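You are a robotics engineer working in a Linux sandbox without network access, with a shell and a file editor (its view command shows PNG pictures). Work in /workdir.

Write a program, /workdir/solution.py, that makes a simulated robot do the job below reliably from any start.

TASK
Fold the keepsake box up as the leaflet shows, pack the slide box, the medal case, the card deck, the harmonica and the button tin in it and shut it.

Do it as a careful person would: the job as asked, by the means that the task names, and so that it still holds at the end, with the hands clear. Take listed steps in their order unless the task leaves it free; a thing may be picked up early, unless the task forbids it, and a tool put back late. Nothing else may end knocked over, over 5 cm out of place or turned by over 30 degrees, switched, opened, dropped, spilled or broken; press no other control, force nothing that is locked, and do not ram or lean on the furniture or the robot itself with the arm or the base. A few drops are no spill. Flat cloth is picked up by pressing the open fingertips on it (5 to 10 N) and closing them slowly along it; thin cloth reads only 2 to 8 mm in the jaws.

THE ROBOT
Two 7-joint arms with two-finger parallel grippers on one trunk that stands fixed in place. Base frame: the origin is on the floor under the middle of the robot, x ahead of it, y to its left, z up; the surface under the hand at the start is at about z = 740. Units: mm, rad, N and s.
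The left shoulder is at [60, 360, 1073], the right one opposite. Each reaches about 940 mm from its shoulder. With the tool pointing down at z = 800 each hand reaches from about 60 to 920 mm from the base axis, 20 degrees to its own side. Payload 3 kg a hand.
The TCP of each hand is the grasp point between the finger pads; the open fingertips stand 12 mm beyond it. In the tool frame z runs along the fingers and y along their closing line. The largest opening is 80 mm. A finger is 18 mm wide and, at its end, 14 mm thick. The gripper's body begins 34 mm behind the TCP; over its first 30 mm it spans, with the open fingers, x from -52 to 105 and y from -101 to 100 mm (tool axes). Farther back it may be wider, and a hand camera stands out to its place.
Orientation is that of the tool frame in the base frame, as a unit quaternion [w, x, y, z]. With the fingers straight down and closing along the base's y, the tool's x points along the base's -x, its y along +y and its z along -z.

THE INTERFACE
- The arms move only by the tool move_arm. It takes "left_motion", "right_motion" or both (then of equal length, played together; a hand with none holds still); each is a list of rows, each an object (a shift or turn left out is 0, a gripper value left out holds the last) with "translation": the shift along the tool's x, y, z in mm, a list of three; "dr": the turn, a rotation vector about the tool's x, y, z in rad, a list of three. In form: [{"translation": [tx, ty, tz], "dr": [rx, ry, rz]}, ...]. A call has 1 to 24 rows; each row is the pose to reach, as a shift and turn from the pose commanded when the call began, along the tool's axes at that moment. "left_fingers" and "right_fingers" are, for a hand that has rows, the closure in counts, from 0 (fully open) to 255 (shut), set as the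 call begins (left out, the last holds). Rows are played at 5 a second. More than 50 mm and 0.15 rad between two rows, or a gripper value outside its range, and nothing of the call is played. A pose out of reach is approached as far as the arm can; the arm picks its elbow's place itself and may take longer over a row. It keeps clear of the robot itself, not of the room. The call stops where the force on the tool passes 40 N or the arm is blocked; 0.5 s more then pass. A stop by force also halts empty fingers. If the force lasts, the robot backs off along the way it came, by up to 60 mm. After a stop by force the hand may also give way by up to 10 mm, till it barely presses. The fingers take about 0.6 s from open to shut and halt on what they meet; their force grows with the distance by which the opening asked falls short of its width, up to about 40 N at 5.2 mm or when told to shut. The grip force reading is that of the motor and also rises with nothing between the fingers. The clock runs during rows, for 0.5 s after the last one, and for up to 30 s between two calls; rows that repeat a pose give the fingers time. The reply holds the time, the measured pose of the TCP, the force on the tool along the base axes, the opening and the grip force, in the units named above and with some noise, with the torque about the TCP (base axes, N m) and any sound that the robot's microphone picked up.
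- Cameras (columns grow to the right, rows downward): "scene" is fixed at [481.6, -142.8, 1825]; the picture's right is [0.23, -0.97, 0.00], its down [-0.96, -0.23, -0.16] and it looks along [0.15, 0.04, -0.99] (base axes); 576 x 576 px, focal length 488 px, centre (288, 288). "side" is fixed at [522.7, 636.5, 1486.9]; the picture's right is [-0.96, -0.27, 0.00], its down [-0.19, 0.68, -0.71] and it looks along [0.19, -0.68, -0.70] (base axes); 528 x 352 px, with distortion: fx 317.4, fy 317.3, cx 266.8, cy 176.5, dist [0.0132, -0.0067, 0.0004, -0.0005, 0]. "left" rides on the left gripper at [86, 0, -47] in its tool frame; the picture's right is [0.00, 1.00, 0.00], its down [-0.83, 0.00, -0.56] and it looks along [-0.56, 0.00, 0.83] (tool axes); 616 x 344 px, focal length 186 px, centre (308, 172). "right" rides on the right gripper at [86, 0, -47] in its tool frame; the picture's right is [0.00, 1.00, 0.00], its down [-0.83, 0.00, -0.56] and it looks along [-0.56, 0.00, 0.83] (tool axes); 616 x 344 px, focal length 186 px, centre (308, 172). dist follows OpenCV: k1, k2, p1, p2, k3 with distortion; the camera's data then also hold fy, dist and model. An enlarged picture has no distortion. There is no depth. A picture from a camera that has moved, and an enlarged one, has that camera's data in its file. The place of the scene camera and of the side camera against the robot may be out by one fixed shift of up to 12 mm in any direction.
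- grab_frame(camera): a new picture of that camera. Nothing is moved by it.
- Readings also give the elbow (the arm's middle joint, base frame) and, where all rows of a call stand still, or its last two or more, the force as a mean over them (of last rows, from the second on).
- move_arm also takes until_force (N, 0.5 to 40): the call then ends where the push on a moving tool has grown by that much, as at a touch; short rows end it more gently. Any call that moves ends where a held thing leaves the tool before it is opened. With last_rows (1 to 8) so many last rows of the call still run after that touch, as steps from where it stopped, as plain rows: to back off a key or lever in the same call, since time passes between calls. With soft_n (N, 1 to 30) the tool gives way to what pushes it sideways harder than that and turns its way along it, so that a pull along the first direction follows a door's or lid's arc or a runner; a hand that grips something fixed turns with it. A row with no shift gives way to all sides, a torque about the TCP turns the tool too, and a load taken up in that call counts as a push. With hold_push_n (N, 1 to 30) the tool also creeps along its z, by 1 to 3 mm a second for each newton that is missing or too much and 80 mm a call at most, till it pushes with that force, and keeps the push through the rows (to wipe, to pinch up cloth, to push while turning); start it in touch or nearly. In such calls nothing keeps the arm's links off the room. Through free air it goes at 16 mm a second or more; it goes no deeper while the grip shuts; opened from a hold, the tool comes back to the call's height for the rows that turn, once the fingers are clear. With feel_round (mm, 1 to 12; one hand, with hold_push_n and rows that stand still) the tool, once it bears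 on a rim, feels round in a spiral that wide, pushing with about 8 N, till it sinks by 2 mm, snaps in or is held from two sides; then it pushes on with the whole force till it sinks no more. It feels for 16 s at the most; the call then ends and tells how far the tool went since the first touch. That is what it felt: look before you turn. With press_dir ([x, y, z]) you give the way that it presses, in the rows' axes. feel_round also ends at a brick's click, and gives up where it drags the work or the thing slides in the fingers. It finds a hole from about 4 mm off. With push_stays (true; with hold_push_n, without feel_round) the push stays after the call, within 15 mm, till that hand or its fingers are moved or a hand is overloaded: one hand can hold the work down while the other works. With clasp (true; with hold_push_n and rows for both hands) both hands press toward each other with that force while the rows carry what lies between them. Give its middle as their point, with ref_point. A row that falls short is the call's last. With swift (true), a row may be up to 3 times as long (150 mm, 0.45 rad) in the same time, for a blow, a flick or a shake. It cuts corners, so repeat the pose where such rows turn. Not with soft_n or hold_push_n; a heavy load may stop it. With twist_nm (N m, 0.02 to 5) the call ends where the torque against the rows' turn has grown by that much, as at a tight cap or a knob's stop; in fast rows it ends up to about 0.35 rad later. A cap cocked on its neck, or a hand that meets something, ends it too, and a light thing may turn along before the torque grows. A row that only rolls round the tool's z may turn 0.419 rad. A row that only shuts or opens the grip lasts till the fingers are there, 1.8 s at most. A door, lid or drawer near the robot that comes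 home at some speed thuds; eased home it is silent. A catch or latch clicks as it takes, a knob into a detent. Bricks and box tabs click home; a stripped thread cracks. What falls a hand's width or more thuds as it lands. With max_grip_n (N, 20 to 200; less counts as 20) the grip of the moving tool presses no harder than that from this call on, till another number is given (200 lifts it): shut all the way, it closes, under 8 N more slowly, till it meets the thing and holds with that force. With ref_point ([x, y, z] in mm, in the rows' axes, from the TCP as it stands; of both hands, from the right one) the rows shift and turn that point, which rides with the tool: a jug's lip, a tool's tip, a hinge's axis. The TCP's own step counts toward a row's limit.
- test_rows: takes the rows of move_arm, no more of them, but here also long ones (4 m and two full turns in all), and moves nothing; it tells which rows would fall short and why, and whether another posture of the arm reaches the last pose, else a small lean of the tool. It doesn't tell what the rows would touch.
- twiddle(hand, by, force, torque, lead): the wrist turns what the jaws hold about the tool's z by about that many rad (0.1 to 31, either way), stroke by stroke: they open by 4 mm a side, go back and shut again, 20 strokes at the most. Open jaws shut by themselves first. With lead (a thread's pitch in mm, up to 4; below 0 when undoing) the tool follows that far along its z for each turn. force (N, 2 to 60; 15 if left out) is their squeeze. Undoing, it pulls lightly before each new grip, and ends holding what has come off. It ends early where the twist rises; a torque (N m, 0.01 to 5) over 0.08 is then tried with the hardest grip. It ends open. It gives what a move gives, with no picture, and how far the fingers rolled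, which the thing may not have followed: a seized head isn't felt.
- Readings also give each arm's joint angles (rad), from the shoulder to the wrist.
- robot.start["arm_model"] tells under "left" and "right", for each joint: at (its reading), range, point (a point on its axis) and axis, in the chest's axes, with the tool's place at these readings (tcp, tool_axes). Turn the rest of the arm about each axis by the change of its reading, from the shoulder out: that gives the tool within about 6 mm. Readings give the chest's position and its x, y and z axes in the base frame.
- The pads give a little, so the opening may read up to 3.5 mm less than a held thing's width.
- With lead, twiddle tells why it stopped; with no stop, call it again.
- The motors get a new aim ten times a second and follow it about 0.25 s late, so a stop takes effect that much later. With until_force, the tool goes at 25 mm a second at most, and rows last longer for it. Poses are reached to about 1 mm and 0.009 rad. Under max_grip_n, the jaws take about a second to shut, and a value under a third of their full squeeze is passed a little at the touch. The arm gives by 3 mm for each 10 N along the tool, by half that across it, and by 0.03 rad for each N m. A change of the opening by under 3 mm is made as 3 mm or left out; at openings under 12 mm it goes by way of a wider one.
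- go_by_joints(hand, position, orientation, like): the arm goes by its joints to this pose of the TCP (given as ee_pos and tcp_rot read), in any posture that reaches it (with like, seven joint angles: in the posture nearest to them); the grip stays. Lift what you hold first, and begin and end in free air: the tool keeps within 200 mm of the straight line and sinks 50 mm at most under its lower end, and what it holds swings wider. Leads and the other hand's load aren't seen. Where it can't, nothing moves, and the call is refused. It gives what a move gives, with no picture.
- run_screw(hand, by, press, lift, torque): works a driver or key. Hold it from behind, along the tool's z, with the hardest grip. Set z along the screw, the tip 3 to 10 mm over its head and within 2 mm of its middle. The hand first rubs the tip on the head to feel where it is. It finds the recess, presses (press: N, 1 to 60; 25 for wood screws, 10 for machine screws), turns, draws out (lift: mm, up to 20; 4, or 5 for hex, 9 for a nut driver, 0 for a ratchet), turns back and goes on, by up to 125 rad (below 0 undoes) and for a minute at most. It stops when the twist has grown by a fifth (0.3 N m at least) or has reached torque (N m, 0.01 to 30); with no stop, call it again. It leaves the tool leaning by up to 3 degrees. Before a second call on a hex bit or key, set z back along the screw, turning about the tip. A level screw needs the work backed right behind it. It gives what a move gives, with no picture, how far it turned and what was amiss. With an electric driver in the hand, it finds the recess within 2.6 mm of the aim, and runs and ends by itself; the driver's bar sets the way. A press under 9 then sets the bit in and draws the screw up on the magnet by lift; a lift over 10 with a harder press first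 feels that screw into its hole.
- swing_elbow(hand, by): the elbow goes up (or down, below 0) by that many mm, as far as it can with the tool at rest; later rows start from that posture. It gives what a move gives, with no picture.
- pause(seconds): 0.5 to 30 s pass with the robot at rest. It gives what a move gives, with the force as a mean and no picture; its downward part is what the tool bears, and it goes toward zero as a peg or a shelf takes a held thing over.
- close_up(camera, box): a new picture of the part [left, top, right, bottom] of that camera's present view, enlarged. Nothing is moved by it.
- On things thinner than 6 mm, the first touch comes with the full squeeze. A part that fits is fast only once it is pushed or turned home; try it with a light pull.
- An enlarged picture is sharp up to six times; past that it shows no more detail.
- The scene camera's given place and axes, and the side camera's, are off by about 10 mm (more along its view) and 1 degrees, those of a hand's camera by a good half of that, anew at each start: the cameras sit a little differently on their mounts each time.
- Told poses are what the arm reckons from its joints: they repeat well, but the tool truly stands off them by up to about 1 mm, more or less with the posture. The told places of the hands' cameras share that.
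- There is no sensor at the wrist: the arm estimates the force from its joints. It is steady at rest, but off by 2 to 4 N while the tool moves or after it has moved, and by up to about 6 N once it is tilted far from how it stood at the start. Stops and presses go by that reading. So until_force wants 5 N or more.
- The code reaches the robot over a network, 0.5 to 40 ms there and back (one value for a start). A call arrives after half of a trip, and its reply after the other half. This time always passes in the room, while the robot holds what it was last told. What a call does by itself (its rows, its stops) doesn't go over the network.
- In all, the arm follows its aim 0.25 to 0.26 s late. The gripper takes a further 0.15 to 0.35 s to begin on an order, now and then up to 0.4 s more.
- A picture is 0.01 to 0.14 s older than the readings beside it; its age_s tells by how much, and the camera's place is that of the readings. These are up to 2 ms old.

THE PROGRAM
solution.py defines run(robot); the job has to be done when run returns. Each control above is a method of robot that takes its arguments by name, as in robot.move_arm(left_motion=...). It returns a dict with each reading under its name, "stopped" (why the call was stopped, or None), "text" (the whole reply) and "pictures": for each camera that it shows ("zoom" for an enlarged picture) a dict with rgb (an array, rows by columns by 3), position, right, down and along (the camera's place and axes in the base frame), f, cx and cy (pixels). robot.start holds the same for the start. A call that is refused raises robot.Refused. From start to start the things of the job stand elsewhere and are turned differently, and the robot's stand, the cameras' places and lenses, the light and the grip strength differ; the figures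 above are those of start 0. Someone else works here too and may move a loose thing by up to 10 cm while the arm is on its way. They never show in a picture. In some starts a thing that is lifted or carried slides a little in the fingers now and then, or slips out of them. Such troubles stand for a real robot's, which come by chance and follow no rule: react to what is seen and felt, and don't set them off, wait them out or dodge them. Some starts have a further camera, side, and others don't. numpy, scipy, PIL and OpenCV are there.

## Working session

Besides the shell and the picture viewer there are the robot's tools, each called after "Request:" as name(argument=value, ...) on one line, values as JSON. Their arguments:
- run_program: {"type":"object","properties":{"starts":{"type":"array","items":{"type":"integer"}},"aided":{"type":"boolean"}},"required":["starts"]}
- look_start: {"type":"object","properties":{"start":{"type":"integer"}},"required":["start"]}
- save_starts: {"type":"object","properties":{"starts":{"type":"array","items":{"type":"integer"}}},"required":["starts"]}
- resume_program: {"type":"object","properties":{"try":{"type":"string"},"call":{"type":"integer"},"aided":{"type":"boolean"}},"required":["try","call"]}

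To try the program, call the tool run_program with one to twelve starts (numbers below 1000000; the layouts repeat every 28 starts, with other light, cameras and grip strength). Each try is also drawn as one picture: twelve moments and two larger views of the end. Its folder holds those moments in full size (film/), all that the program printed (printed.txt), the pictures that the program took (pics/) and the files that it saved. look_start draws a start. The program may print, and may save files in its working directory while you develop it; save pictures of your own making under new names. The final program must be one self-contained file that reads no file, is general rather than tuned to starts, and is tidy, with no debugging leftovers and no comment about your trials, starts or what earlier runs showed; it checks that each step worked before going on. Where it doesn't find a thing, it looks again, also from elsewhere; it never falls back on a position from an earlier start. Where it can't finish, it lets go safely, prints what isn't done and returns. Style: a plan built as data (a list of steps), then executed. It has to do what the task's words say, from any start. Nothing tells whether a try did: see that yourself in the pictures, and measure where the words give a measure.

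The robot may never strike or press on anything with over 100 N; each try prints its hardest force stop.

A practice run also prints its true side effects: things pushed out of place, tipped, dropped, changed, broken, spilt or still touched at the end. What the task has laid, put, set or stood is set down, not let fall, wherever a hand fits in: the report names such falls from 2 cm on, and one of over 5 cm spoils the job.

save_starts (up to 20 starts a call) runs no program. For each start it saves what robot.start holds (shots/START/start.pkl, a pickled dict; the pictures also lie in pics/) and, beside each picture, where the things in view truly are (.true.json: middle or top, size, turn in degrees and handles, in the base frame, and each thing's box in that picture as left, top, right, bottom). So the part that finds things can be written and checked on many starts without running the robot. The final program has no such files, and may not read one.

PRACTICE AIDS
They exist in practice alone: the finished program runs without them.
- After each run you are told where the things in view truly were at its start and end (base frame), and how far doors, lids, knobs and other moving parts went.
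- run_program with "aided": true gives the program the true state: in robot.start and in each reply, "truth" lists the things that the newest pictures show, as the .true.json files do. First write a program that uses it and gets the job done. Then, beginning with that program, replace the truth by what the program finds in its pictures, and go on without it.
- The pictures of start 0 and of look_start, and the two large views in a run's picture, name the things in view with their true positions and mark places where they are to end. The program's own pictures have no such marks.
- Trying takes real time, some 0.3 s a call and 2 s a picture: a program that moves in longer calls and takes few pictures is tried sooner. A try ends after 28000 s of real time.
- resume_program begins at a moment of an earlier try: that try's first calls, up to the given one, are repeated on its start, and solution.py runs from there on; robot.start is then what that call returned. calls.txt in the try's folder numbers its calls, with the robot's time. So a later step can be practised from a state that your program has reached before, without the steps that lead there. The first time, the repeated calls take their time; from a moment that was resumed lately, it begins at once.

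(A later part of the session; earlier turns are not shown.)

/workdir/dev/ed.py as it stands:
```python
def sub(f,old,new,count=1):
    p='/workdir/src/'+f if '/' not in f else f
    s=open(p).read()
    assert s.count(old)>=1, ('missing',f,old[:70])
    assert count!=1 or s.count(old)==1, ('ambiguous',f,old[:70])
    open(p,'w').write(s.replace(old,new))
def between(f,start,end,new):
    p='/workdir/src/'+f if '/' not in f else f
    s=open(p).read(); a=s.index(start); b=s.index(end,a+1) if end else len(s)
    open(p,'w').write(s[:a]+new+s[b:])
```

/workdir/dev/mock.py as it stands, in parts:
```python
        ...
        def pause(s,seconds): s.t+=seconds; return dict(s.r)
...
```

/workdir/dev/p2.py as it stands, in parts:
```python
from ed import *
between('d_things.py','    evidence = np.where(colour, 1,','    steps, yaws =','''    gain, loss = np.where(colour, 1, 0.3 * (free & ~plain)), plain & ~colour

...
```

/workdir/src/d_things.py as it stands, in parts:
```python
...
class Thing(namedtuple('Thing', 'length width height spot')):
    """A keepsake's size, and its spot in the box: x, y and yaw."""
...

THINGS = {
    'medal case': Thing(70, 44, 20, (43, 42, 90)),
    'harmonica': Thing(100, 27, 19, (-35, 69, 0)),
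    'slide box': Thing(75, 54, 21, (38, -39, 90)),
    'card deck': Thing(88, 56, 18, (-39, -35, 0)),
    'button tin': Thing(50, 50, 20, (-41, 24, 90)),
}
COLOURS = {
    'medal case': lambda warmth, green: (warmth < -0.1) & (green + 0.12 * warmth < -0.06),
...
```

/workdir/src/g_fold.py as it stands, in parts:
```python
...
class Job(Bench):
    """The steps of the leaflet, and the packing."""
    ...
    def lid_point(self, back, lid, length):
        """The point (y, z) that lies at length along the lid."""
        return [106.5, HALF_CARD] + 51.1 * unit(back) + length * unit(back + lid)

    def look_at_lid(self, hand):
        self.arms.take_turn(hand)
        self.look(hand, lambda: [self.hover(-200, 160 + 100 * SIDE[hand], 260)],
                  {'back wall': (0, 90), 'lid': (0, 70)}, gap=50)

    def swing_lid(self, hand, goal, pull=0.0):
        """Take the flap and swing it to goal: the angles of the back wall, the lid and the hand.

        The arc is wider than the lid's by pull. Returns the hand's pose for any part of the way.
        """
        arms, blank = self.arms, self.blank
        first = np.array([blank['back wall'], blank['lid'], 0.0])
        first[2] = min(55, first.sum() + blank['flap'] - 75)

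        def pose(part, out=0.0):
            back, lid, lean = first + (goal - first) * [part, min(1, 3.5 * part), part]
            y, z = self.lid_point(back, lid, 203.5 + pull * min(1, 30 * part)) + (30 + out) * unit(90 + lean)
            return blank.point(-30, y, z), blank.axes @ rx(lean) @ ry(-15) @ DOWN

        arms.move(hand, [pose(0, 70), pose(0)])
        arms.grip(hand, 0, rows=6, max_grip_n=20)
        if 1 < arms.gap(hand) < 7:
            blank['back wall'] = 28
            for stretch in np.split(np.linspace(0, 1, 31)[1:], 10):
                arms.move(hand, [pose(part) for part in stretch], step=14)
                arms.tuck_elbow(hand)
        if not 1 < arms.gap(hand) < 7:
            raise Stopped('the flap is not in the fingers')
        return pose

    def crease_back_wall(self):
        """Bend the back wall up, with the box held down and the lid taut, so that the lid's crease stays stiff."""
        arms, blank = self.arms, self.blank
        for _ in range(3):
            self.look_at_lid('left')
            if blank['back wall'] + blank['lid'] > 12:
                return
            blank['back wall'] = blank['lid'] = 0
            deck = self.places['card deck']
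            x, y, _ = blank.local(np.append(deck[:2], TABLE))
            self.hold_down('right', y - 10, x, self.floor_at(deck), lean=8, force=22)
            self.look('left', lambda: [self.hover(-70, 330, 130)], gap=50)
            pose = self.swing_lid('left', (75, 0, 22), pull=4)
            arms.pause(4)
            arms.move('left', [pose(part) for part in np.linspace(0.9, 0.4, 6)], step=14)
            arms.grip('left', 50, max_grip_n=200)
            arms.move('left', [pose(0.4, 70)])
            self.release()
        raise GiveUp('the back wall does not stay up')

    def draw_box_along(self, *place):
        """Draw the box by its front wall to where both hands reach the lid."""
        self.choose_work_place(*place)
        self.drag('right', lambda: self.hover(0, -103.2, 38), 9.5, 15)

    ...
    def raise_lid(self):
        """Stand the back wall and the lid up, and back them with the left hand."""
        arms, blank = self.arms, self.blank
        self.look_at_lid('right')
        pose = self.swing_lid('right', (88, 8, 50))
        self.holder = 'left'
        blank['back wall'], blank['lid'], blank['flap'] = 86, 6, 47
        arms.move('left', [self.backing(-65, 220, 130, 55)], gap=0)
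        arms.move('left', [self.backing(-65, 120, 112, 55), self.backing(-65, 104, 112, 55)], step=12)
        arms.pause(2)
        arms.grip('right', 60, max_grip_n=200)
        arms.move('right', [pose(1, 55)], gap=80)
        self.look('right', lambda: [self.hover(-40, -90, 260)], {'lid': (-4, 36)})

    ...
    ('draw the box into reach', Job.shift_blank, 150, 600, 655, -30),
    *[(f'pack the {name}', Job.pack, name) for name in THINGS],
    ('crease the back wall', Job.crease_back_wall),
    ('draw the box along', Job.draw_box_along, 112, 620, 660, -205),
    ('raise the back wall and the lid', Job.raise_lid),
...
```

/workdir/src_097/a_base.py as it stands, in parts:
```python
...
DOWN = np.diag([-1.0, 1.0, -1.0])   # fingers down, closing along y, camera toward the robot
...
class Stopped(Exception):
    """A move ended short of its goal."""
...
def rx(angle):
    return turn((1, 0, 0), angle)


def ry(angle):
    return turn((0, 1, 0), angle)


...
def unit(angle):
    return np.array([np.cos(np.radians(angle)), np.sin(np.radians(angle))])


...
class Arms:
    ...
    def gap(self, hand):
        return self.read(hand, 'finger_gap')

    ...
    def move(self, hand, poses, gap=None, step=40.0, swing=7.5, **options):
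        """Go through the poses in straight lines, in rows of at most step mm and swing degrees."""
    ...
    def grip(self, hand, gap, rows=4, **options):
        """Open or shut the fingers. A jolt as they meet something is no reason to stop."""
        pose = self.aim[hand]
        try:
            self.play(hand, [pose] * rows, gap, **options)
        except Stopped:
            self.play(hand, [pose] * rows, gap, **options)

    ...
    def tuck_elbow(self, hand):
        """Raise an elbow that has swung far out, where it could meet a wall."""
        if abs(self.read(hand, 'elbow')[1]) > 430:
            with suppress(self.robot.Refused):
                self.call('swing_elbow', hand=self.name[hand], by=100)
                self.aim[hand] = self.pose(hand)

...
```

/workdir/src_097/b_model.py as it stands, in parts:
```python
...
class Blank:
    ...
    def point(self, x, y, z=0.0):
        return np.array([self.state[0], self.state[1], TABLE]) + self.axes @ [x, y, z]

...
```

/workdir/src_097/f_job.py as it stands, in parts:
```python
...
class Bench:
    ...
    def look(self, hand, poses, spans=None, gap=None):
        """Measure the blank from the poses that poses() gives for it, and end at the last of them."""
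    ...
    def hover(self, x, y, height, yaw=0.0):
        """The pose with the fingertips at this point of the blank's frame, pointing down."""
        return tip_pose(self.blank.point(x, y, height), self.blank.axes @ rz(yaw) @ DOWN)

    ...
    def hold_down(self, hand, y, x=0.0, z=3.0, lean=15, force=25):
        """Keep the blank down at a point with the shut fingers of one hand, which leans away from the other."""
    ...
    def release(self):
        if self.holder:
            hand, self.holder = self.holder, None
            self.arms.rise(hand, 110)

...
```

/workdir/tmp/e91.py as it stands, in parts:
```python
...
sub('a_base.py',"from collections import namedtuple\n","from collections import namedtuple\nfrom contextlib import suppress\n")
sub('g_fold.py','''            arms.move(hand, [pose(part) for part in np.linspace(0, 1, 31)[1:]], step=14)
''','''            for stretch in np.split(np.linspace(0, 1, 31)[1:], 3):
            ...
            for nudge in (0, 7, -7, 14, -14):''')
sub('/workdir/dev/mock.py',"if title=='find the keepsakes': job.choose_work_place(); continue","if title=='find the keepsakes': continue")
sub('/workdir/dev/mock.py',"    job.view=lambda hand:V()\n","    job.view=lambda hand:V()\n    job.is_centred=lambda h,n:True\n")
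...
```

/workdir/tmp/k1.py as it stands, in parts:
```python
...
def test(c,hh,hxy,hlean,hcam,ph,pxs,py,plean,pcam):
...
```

View /workdir/tmp/m.png

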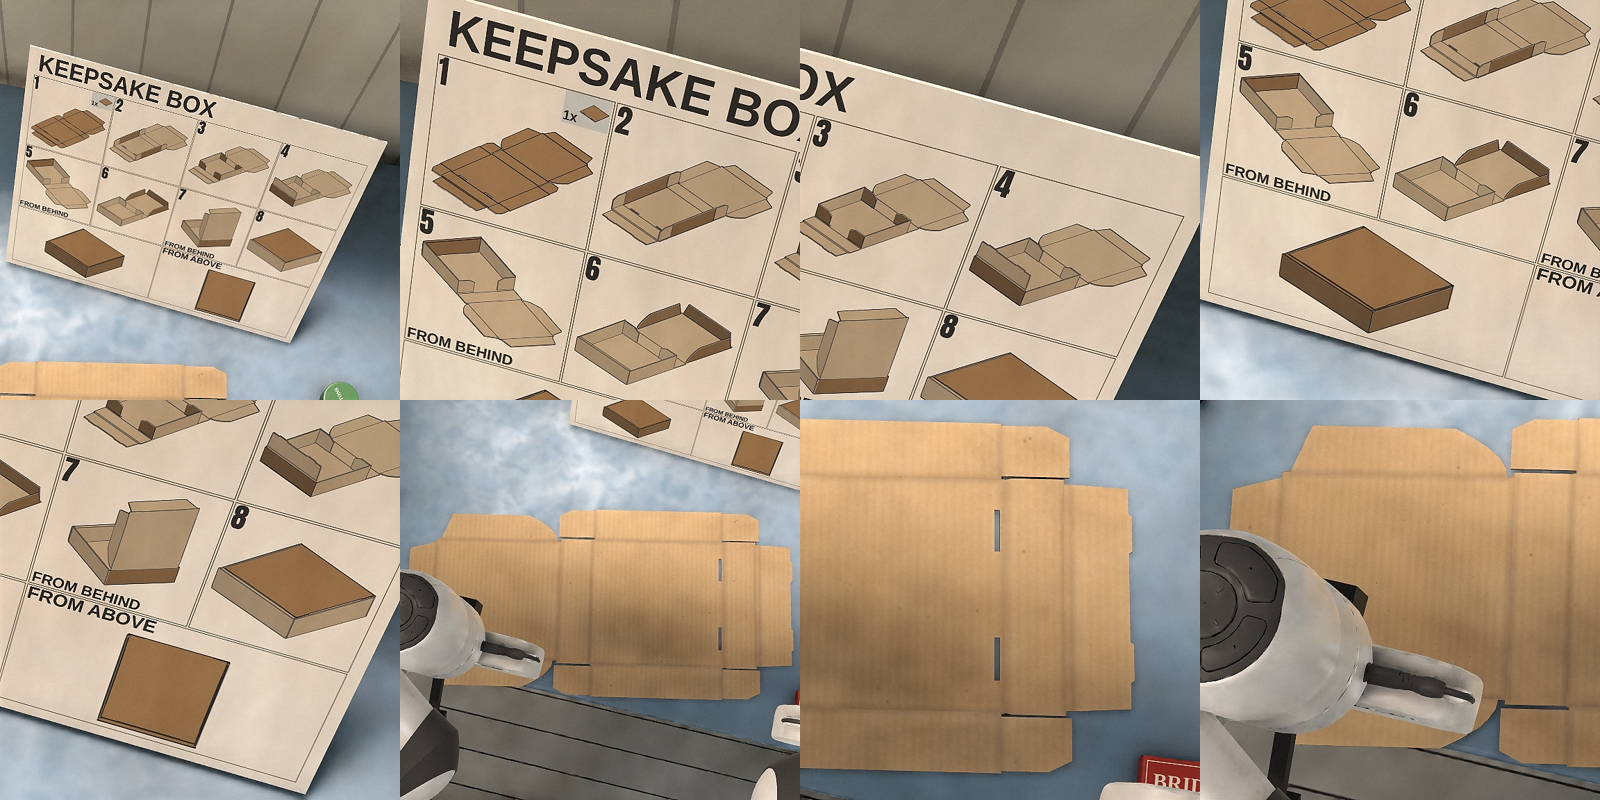

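```bash
cd /workdir/dev
python3 - <<'E'
from ed import *
between('d_things.py',"THINGS = {","COLOURS = {","""THINGS = {
    'slide box': Thing(75, 54, 21, (38, -39, 90)),
    'medal case': Thing(70, 44, 20, (43, 42, 90)),
    'card deck': Thing(88, 56, 18, (-39, -35, 0)),
    'harmonica': Thing(100, 27, 19, (-35, 69, 0)),
    'button tin': Thing(50, 50, 20, (-41, 24, 90)),
}
""")
between('g_fold.py',"    def crease_back_wall(self):","    def draw_box_along",'''    def fold_back_wall(self):
        """Fold the back wall up, with the lid taut so that only the wall's crease gives, and lay it open for packing."""
        arms, blank = self.arms, self.blank
        self.hold_down('right', -103.2, z=54, lean=25, force=22)
        self.look('left', lambda: [self.hover(-200, 260, 260), self.hover(-70, 330, blank.height + 70)],
                  {'back wall': (0, 90)}, gap=50)
        pose = self.swing_lid('left', (91, 0, 38), pull=4)
        arms.pause(4)
        arms.move('left', [pose(part) for part in np.linspace(0.9, 0, 10)], step=14)
        arms.pause(4)
        arms.grip('left', 50, max_grip_n=200)
        arms.move('left', [pose(0, 70)])
        self.release()
        blank['back wall'] = 2
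        self.look_at_lid('left')

''')
sub('g_fold.py',"""    *[(f'pack the {name}', Job.pack, name) for name in THINGS],
    ('crease the back wall', Job.crease_back_wall),
""","""    ('fold the back wall up and open it again', Job.fold_back_wall),
    *[(f'pack the {name}', Job.pack, name) for name in THINGS],
""")
E
cat mock.py; cat trace.py; cat wrap.py
```

```text
"""dry run: python3 dev/mock.py START EDGE -> catches crashes, reach limits and arm-arm nearness"""
import sys; sys.path.insert(0,'/workdir/dev')
import kin,json,pickle,glob,numpy as np
G={}
exec(''.join(open(f).read() for f in sorted(glob.glob('/workdir/src/[a-z]_*.py'))),G); globals().update({k:v for k,v in G.items() if not k.startswith('__')})
def dry(start,edge):
    tr={t['name']:t for t in json.load(open(f'/workdir/shots/{start}/pics/000_scene.true.json'))['things']}
    S=pickle.load(open(f'/workdir/shots/{start}/start.pkl','rb'))
    W={'step':'','worst':{}}
    def note(kind,val,info):
        k=(W['step'],kind)
        if k not in W['worst'] or val>W['worst'][k][0]: W['worst'][k]=(val,info)
    class Robot:
        class Refused(Exception): pass
        def __init__(s):
            s.start=S; s.r={k:v for k,v in S.items() if k not in('pictures','arm_model')}; s.q={h:np.array(S[h+'_joint angles']) for h in HANDS}; s.n=0; s.t=0
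        def swing_elbow(s,hand,by): return dict(s.r)
        def pause(s,seconds): s.t+=seconds; return dict(s.r)
        def go_by_joints(s,hand,position,orientation,like):
            s.q[hand]=np.array(like); s.r[hand+'_ee_pos']=np.array(position); s.r[hand+'_tcp_rot']=orientation; s.r[hand+'_joint angles']=s.q[hand]; s.t+=3; return dict(s.r)
        def move_arm(s,**k):
            h='left' if 'left_motion' in k else 'right'; rows=k[h+'_motion']; assert 1<=len(rows)<=24
            w,x,y,z=s.r[h+'_tcp_rot']; R=Rotation.from_quat([x,y,z,w]).as_matrix(); p=np.array(s.r[h+'_ee_pos']); last=(p,R)
            s.t+=len(rows)*.2+.5
            for row in rows:
                P=p+R@row['translation']; Q=R@Rotation.from_rotvec(row['dr']).as_matrix()
                if np.linalg.norm(P-last[0])>50 or Rotation.from_matrix(last[1].T@Q).magnitude()>.15: note('LONG ROW',1,(np.linalg.norm(P-last[0]),Rotation.from_matrix(last[1].T@Q).magnitude()))
                if np.linalg.norm(P-last[0])>2 or abs(last[1]-Q).max()>.02:
                    s.q[h],e,m=kin.ARM[h].ik(P,Q,s.q[h],it=16)
                    if e>3: s.q[h],e,m=kin.ARM[h].ik(P,Q,s.q[h],it=60)
                    if e>3: note('reach '+h,e,P.round().tolist())
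                    c=kin.clearance(s.q['left'],s.q['right'])[0]
                    if c<60: note('near',-c,P.round().tolist())
                last=P,Q
            s.r[h+'_joint angles']=s.q[h]; s.r[h+'_ee_pos']=P; x,y,z,w=Rotation.from_matrix(Q).as_quat(); s.r[h+'_tcp_rot']=[w,x,y,z]
            if h+'_fingers' in k: s.r[h+'_finger_gap']=W.get('width',0) if k.get('max_grip_n')==20 else 80*(1-k[h+'_fingers']/255)
            s.r['heard']='click, click' if W['step'].startswith('roll') else ''
            return dict(s.r)
    robot=Robot(); job=Job(robot); b=tr['keepsake box']; m=abs(b['yaw'])>90
    job.view=lambda hand:None
    job.measure=lambda views,spans=None:True
    job.sight=lambda *a,**k:True
    job.gain={h:3 for h in HANDS}; job.edge=edge
    job.blank.state[:3]=b['centre'][0],b['centre'][1],b['yaw']
    if m: job.arms.mirror(); job.blank.state[1:3]=-b['centre'][1],wrap(180-b['yaw'])
    job.places={n:np.array([*tr[n]['centre'][:2],tr[n]['yaw']])*([1,-1,-1] if m else 1) for n in THINGS}
    job.bare=(GRID[...,0]>edge)&(GRID[...,0]<960)&(abs(GRID[...,1])<620)&~((GRID[...,0]>edge+370)&(abs(GRID[...,1])<200))
    G['search_blank']=lambda views,state:(state,1); G['coarse_pose']=lambda v,s,*a:(s,1); G['fine_fit']=lambda v,s,*a:(s,1)
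    class V:
        def balance(s,st): pass
    job.view=lambda hand:V()
    job.is_centred=lambda h,n:True
    def wrapm(cls,name,pre=None,post=None):
        f=ORIG.setdefault((cls,name),getattr(cls,name))
        def g(self,*a,**k):
            if pre: pre(self,*a,**k)
            r=f(self,*a,**k)
            if post: post(self,*a,**k)
            return r
        setattr(cls,name,g)
    def setang(v): job.blank[W['panel']]=v
    wrapm(Job,'raise_panel',lambda s,n,*a:W.update(panel=n))
    wrapm(Pinch,'climb',post=lambda s,*a:setang(job.blank[W['panel']]+18))
    wrapm(Pinch,'sweep',post=lambda s,g,*a:setang(min(g*SET,74 if job.blank[W['panel']]<45 and 'wing' not in W['panel'] else 99)))
    wrapm(Job,'press_over',post=lambda s,h,c,*a:job.blank.__setitem__('near side' if c.out[0]<0 else 'far side',93))
    wrapm(Job,'take',lambda s,h,n:W.update(width=THINGS[n].width-1),lambda s,h,n:print('   take',n,h,s.places[n].round()) if W['step'][:4]!='pack' else None)
    wrapm(Job,'drag',lambda s,k,h,t,l:W.update(width=t,t=t))
    wrapm(Job,'clear_way',post=lambda s:W.update(width=W.get('t',3)))
    for n in('raise_front','swing_lid'): wrapm(Job,n,lambda s,*a,**k:W.update(width=3))
    for title,action,*a in PLAN:
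        W['step']=title
        if title=='find the blank': continue
        if title=='find the keepsakes': continue
        try: carry_out(job,getattr(Job,action.__name__),a)
        except GiveUp as e: print('GIVEUP',title,e); break
    print(start,'edge',edge,'time',round(robot.t))
    for k,v in W['worst'].items(): print('  ',k,round(v[0]),v[1])
ORIG={}
for a in sys.argv[1:]:
    s,e=a.split(':'); dry(int(s),float(e))
def TRACE(g):
    return [(g['Pinch'], 'climb sweep'), (g['Bench'], 'hold_down seek look_again slide take lower put_down spare_place is_centred drag'), (g['Job'], 'press_over seat_tabs let_go')]


# ======================================================================= development wrapper
import pickle, time, base64, traceback
np.set_printoptions(precision=1, suppress=True, linewidth=200)
_LOG = open('log.txt', 'w')
_REC = open('rec.pkl', 'wb')
_G = {}
_ABBR = {'front wall': 'FW', 'wall top': 'WT', 'inner wall': 'IW', 'back wall': 'BW', 'lid': 'LID', 'flap': 'FL',
         'near side': 'NS', 'far side': 'FS', 'near front ear': 'nfe', 'far front ear': 'ffe', 'near back ear': 'nbe',
         'far back ear': 'fbe', 'near wing': 'NW', 'far wing': 'FWg'}


def _log(*a):
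    p = _G['proxy']
    print(f"#{p.n} {p.t:.0f}s", *a, file=_LOG, flush=True)


def _rec(**k):
    pickle.dump(dict(k, n=_G['proxy'].n), _REC); _REC.flush()


class _Proxy:
    def __init__(s, robot, n):
        s.r, s.n, s.start, s.Refused, s.fresh, s.t = robot, n, robot.start, robot.Refused, {}, robot.start['time_s']
        s.take(robot.start); s.last = robot.start

    def take(s, r):
        s.t = r.get('time_s', s.t)
        if r.get('truth'):
            s.fresh = {t['name']: t for t in r['truth']}

    def __getattr__(s, name):
        f = getattr(s.r, name)

        def call(**kw):
            s.n += 1
            try:
                r = f(**kw)
            except s.Refused as e:
                _log('REFUSED', name, e); raise
            s.take(r)
            extra = {k: v for k, v in r.items() if k not in s.start and k not in ('truth', 'text') and not any(w in k for w in ('allow', 'mean force', 'taken', 'stops so far', 'stopped in', 'still pressing'))}
            if name == 'move_arm':
                h = 'left' if 'left_motion' in kw else 'right'
                _rec(kind='move', hand=h, t=s.t, pos=r[h + '_ee_pos'], rot=r[h + '_tcp_rot'], F=r[h + '_contact_force'], gap=r[h + '_finger_gap'],
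                     gf=r[h + '_finger_force'], q={x: r[x + '_joint angles'] for x in HANDS}, truth=_tstr(), stopped=r['stopped'],
                     opts={k: v for k, v in kw.items() if 'motion' not in k}, rows=len(kw[h + '_motion']))
            if name == 'swing_elbow':
                _log('  elbow', kw['hand'], s.last.get(kw['hand'] + '_elbow'), '->', r[kw['hand'] + '_elbow'])
            if name != 'grab_frame':
                s.last = r
            if name in ('go_by_joints', 'swing_elbow'):
                h = kw['hand']
                _rec(kind='move', hand=h, t=s.t, pos=r[h + '_ee_pos'], rot=r[h + '_tcp_rot'], F=r[h + '_contact_force'], gap=r[h + '_finger_gap'],
                     gf=r[h + '_finger_force'], q={x: r[x + '_joint angles'] for x in HANDS}, truth=_tstr(), stopped=r['stopped'], opts={'joints': 1}, rows=0)
            if r.get('stopped'):
                _log('  STOP', name, r['stopped'][:95], '|', _tstr())
            if extra:
                _log('  extra', str(extra)[:260])
            return r
        return call


def _mirrored():
    return 'job' in _G and _G['job'].arms.flip[1, 1] < 0


def _true():
    f = _G['proxy'].fresh
    st = np.full(3 + len(HINGES), np.nan)
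    m = _mirrored()
    if 'keepsake box' in f:
        t = f['keepsake box']
        st[:3] = t['centre'][0], t['centre'][1], t['yaw']
        if m:
            st[1:3] = -st[1], wrap(180 - st[2])
    for h in HINGES:
        n = h.replace('near', 'right' if m else 'left').replace('far', 'left' if m else 'right').replace('wing', 'lid wing').replace('flap', 'lid flap')
        if 'keepsake box ' + n in f:
            st[INDEX[h]] = f['keepsake box ' + n]['now']
    return st


def _true_thing(name):
    t = _G['proxy'].fresh.get(name)
    if not t:
        return np.full(3, np.nan)
    return np.array([t['centre'][0], t['centre'][1], t['yaw']]) * ([1, -1, -1] if _mirrored() else 1)


def _tstr():
    t = _true()
    tilt = _G['proxy'].fresh.get('keepsake box', {}).get('tilt', 0)
    return f"T {t[0]:.0f} {t[1]:.0f} {t[2]:.0f} " + (f'tilt{tilt} ' if tilt else '') + ' '.join(f'{_ABBR[h]}={t[INDEX[h]]:.0f}' for h in HINGES if abs(t[INDEX[h]]) > 0.9)


def _cmp(state):
    t = _true()
    e = state - t
    return (f"at {state[0]:.0f} {state[1]:.0f} {state[2]:.1f} err {e[0]:.1f} {e[1]:.1f} {wrap(e[2]):.1f} | " +
            ' '.join(f'{_ABBR[h]}={state[INDEX[h]]:.0f}/{t[INDEX[h]]:.0f}' for h in HINGES if abs(t[INDEX[h]]) > 0.9 or abs(state[INDEX[h]]) > 0.9))


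def _hook(cls, name, before=None, after=None):
    f = getattr(cls, name)

    def g(self, *a, **k):
        ctx = before(self, *a, **k) if before else None
        r = f(self, *a, **k)
        if after:
            x = after(self, ctx, r, *a, **k)
            if x is not None:
                return x
        return r
    setattr(cls, name, g)


def _view_after(self, ctx, r, picture, camera, flip, tool, gap, load=()):
    self.n = _G['proxy'].n
    _rec(kind='view', picture={k: v for k, v in picture.items() if k != 'rgb'}, mount=camera.mount.copy(), cast=camera.cast.copy(), flip=flip, tool=tool,
         gap=gap, load=load, true=_true(), things={n: _true_thing(n) for n in THINGS})


_hook(View, '__init__', after=_view_after)
_fine = fine_fit


def fine_fit(*a, **k):
    r = _fine(*a, **k)
    _G.setdefault('shares', []).append(round(r[1], 2))
    return r


def _measure_before(self, views, spans=None):
    _G['shares'] = []
    return self.blank.state.copy(), time.process_time()


def _measure_after(self, ctx, ok, views, spans=None):
    _rec(kind='measure', views=[v.n for v in views], prior=ctx[0], spans=spans, state=self.blank.state.copy(), ok=ok, true=_true(), shares=_G['shares'])
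    _log('  measure', 'ok' if ok else 'FAILED', _G['shares'], f'{time.process_time() - ctx[1]:.1f}s', _cmp(self.blank.state))
    if CHEAT:
        t = _true()
        e = abs(self.blank.state - t)
        bad = e > np.r_[4, 6, 2, np.full(len(HINGES), 9)]
        if bad.any() or not ok:
            _log('  CHEAT', [(['x', 'y', 'yaw'] + HINGES)[i] for i in np.flatnonzero(bad)])
            self.blank.state = np.where(bad, t, self.blank.state)
            return True


_hook(Bench, 'measure', _measure_before, _measure_after)


def _sight_after(self, ctx, ok, name, views, allowed, floor=0.0):
    t = _true_thing(name)
    p = self.places.get(name, np.full(3, np.nan))
    _rec(kind='sight', views=[v.n for v in views], name=name, floor=floor, place=p, ok=ok, true=t, state=self.blank.state.copy(), before=ctx)
    _log('  sight', name, 'ok' if ok else 'FAILED', p, 'err', np.r_[p[:2] - t[:2], wrap(p[2] - t[2], 180)], _G.get('fits'))


def _sight_before(self, name, *a, **k):
    _G['fits'] = []
    return self.places.get(name)


_hook(Bench, 'sight', _sight_before, _sight_after)
_find = find_thing


def find_thing(*a, **k):
    r = _find(*a, **k)
    _G.setdefault('fits', []).append(round(r[1], 2))
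    return r


def _clear(*a, **k):
    _G['shares'] = []


_hook(Bench, 'find_blank', _clear, lambda self, c, r: _log('  found', _G['shares'], _cmp(self.blank.state)))
_hook(Bench, 'tune_camera', _clear, lambda self, c, r, hand: _log('  tuned', hand, _G['shares'], _cmp(self.blank.state), 'mount', self.cameras[hand].mount.round(2).tolist(), 'cast', self.cameras[hand].cast.round(2).tolist(), 'gain', round(self.gain[hand], 2)))
_hook(Bench, 'survey', None, lambda self, c, r: _log('  edge', self.edge, 'work', self.work.state[:3]))


def _trace(cls, name):
    def brief(a):
        return [np.round(x, 1).tolist() if isinstance(x, (np.ndarray, float)) else x for x in a if isinstance(x, (str, int, float, np.ndarray))]
    _hook(cls, name, lambda self, *a, **k: _log(' >', name, *brief(a)), lambda self, c, r, *a, **k: _log(' <', name, *brief([r]), _tstr()))


for _c, _names in TRACE(globals()):
    for _n in _names.split():
        _trace(_c, _n)


def _save(job, number):
    d = {k: v for k, v in job.__dict__.items() if k not in ('arms', 'cameras', 'blank', 'work')}
    _rec(kind='step', number=number, title=PLAN[number][0], job=d, blank=job.blank.state, work=job.work.state, cams={h: c.__dict__ for h, c in job.cameras.items()},
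         arms={k: v for k, v in job.arms.__dict__.items() if k not in ('robot', 'reply')})


_carry = carry_out


def run(robot):
    saved = pickle.loads(base64.b64decode(RESUME)) if RESUME and robot.start['time_s'] > 1 else None
    if saved:
        def _far(s):
            a = s['arms']
            return sum(np.linalg.norm(a['flip'] @ a['aim'][h][0] - robot.start[a['name'][h] + '_ee_pos']) for h in HANDS)
        saved = min(saved, key=_far)
    proxy = _G['proxy'] = _Proxy(robot, saved['n'] if saved else 0)
    job = _G['job'] = Job(proxy)
    first = 0
    if saved:
        job.__dict__.update(saved['job']); job.arms.__dict__.update(saved['arms'])
        job.blank.state, job.work.state = saved['blank'], saved['work']
        for h in HANDS:
            job.cameras[h].__dict__.update(saved['cams'][h])
        titles = [s[0] for s in PLAN]
        first = titles.index(FROM or saved['title'])
    t0 = time.time()
    for number, (title, action, *arguments) in enumerate(PLAN):
        if number < first:
            continue
        _save(job, number)
        if UNTIL and title.startswith(UNTIL):
            print('until', title, f'call {proxy.n} t {proxy.t:.0f} real {time.time() - t0:.0f}'); return
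        _log('STEP', number, title, f'(real {time.time() - t0:.0f})')
        try:
            _carry(job, getattr(Job, action.__name__), arguments)
        except (GiveUp, robot.Refused) as why:
            _log('GAVE UP', why)
            print('GAVE UP', title, why, f'call {proxy.n} t {proxy.t:.0f}')
            job.let_go()
            return
        except Exception:
            _log('CRASH', traceback.format_exc())
            print('CRASH', title, traceback.format_exc()[-400:])
            return
    _log('DONE', _tstr())
    print('DONE', f'call {proxy.n} t {proxy.t:.0f} real {time.time() - t0:.0f}')
```

```bash
cd /workdir/dev; python3 - <<'E'
from ed import *
between('g_fold.py',"    def swing_lid(self, hand","    def draw_box_along",'''    def on_flap(self, back, lid, lean, pull=0.0, out=0.0):
        """The pose of a hand that holds the flap, at these angles of the back wall, the lid and the hand."""
        y, z = self.lid_point(back, lid, 203.5 + pull) + (30 + out) * unit(90 + lean)
        return self.blank.point(-30, y, z), self.blank.axes @ rx(lean) @ ry(-15) @ DOWN

    def take_flap(self, hand):
        """Grip the flap, and return the angles at which it is held."""
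        back, lid = self.blank['back wall'], self.blank['lid']
        angles = back, lid, min(55, back + lid + self.blank['flap'] - 75)
        self.arms.move(hand, [self.on_flap(*angles, out=70), self.on_flap(*angles)])
        self.arms.grip(hand, 0, rows=6, max_grip_n=20)
        self.check_flap(hand)
        return angles

    def check_flap(self, hand):
        if not 1 < self.arms.gap(hand) < 7:
            raise Stopped('the flap is not in the fingers')

    def swing_lid(self, hand, first, last, pull=0.0):
        """Swing the held flap from the first angles to the last, on an arc that is wider than the lid's by pull."""
        self.blank['back wall'] = 28        # where it springs back to, should the hand have to let go
        for stretch in np.split(np.linspace(0, 1, 31)[1:], 10):
            way = [first + np.subtract(last, first) * [part, min(1, 3.5 * part), part] for part in stretch]
            self.arms.move(hand, [self.on_flap(*angles, pull) for angles in way], step=14)
            self.arms.tuck_elbow(hand)
            self.check_flap(hand)

    def fold_back_wall(self):
        """Fold the back wall up and, since it does not stay up by itself, lay it open again for the packing.

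        The box is held down and the lid kept taut, so that the wall's crease gives and not the lid's.
        """
        arms, blank = self.arms, self.blank
        upright, flat = (91, 0, 38), (0.5, 0, -17)
        self.look_at_lid('left')
        self.hold_down('right', -103.2, z=54, lean=25, force=22)
        self.look('left', lambda: [self.hover(-70, 330, blank.height + 75)], gap=50)
        self.swing_lid('left', self.take_flap('left'), upright, pull=4)
        arms.pause(4)
        self.swing_lid('left', upright, flat, pull=2)
        arms.pause(4)
        arms.grip('left', 50, max_grip_n=200)
        arms.move('left', [self.on_flap(*flat, out=70)])
        blank['back wall'] = 2
        self.release()
        self.look_at_lid('left')

''')
sub('g_fold.py',"""        pose = self.swing_lid('right', (88, 8, 50))
""","""        upright = 88, 8, 50
        self.swing_lid('right', self.take_flap('right'), upright)
""")
sub('g_fold.py',"arms.move('right', [pose(1, 55)], gap=80)","arms.move('right', [self.on_flap(*upright, out=55)], gap=80)")
sub('/workdir/dev/mock.py',"for n in('raise_front','swing_lid')","for n in('raise_front','take_flap')")
E
cd ..; timeout 550 python3 dev/mock.py 1:545 2:450 2>&1 | tail -12
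```

```text
   take medal case left [760. 401. 126.]
1 edge 545.0 time 1264
   ('fold the back wall up and open it again', 'near') 6 [625.0, 54.0, 1024.0]
   ('bring the lid down and tuck its flap in', 'near') -47 [692.0, -121.0, 999.0]
   take slide box left [ 736.  324. -146.]
2 edge 450.0 time 1238
   ('tune the left camera', 'near') -29 [468.0, -68.0, 825.0]
   ('fold the back wall up and open it again', 'near') 11 [570.0, 54.0, 1024.0]
   ('bring the lid down and tuck its flap in', 'near') -39 [650.0, -82.0, 785.0]
```

```bash
cd /workdir; ls; wc -l src/*
```

```text
__pycache__
dev
pics
runs
shots
solution.py
src
src_088
src_090
src_097
start0
tmp
  267 src/a_base.py
  128 src/b_model.py
  237 src/c_vision.py
  120 src/d_things.py
  164 src/e_pinch.py
  440 src/f_job.py
  492 src/g_fold.py
 1848 total
```

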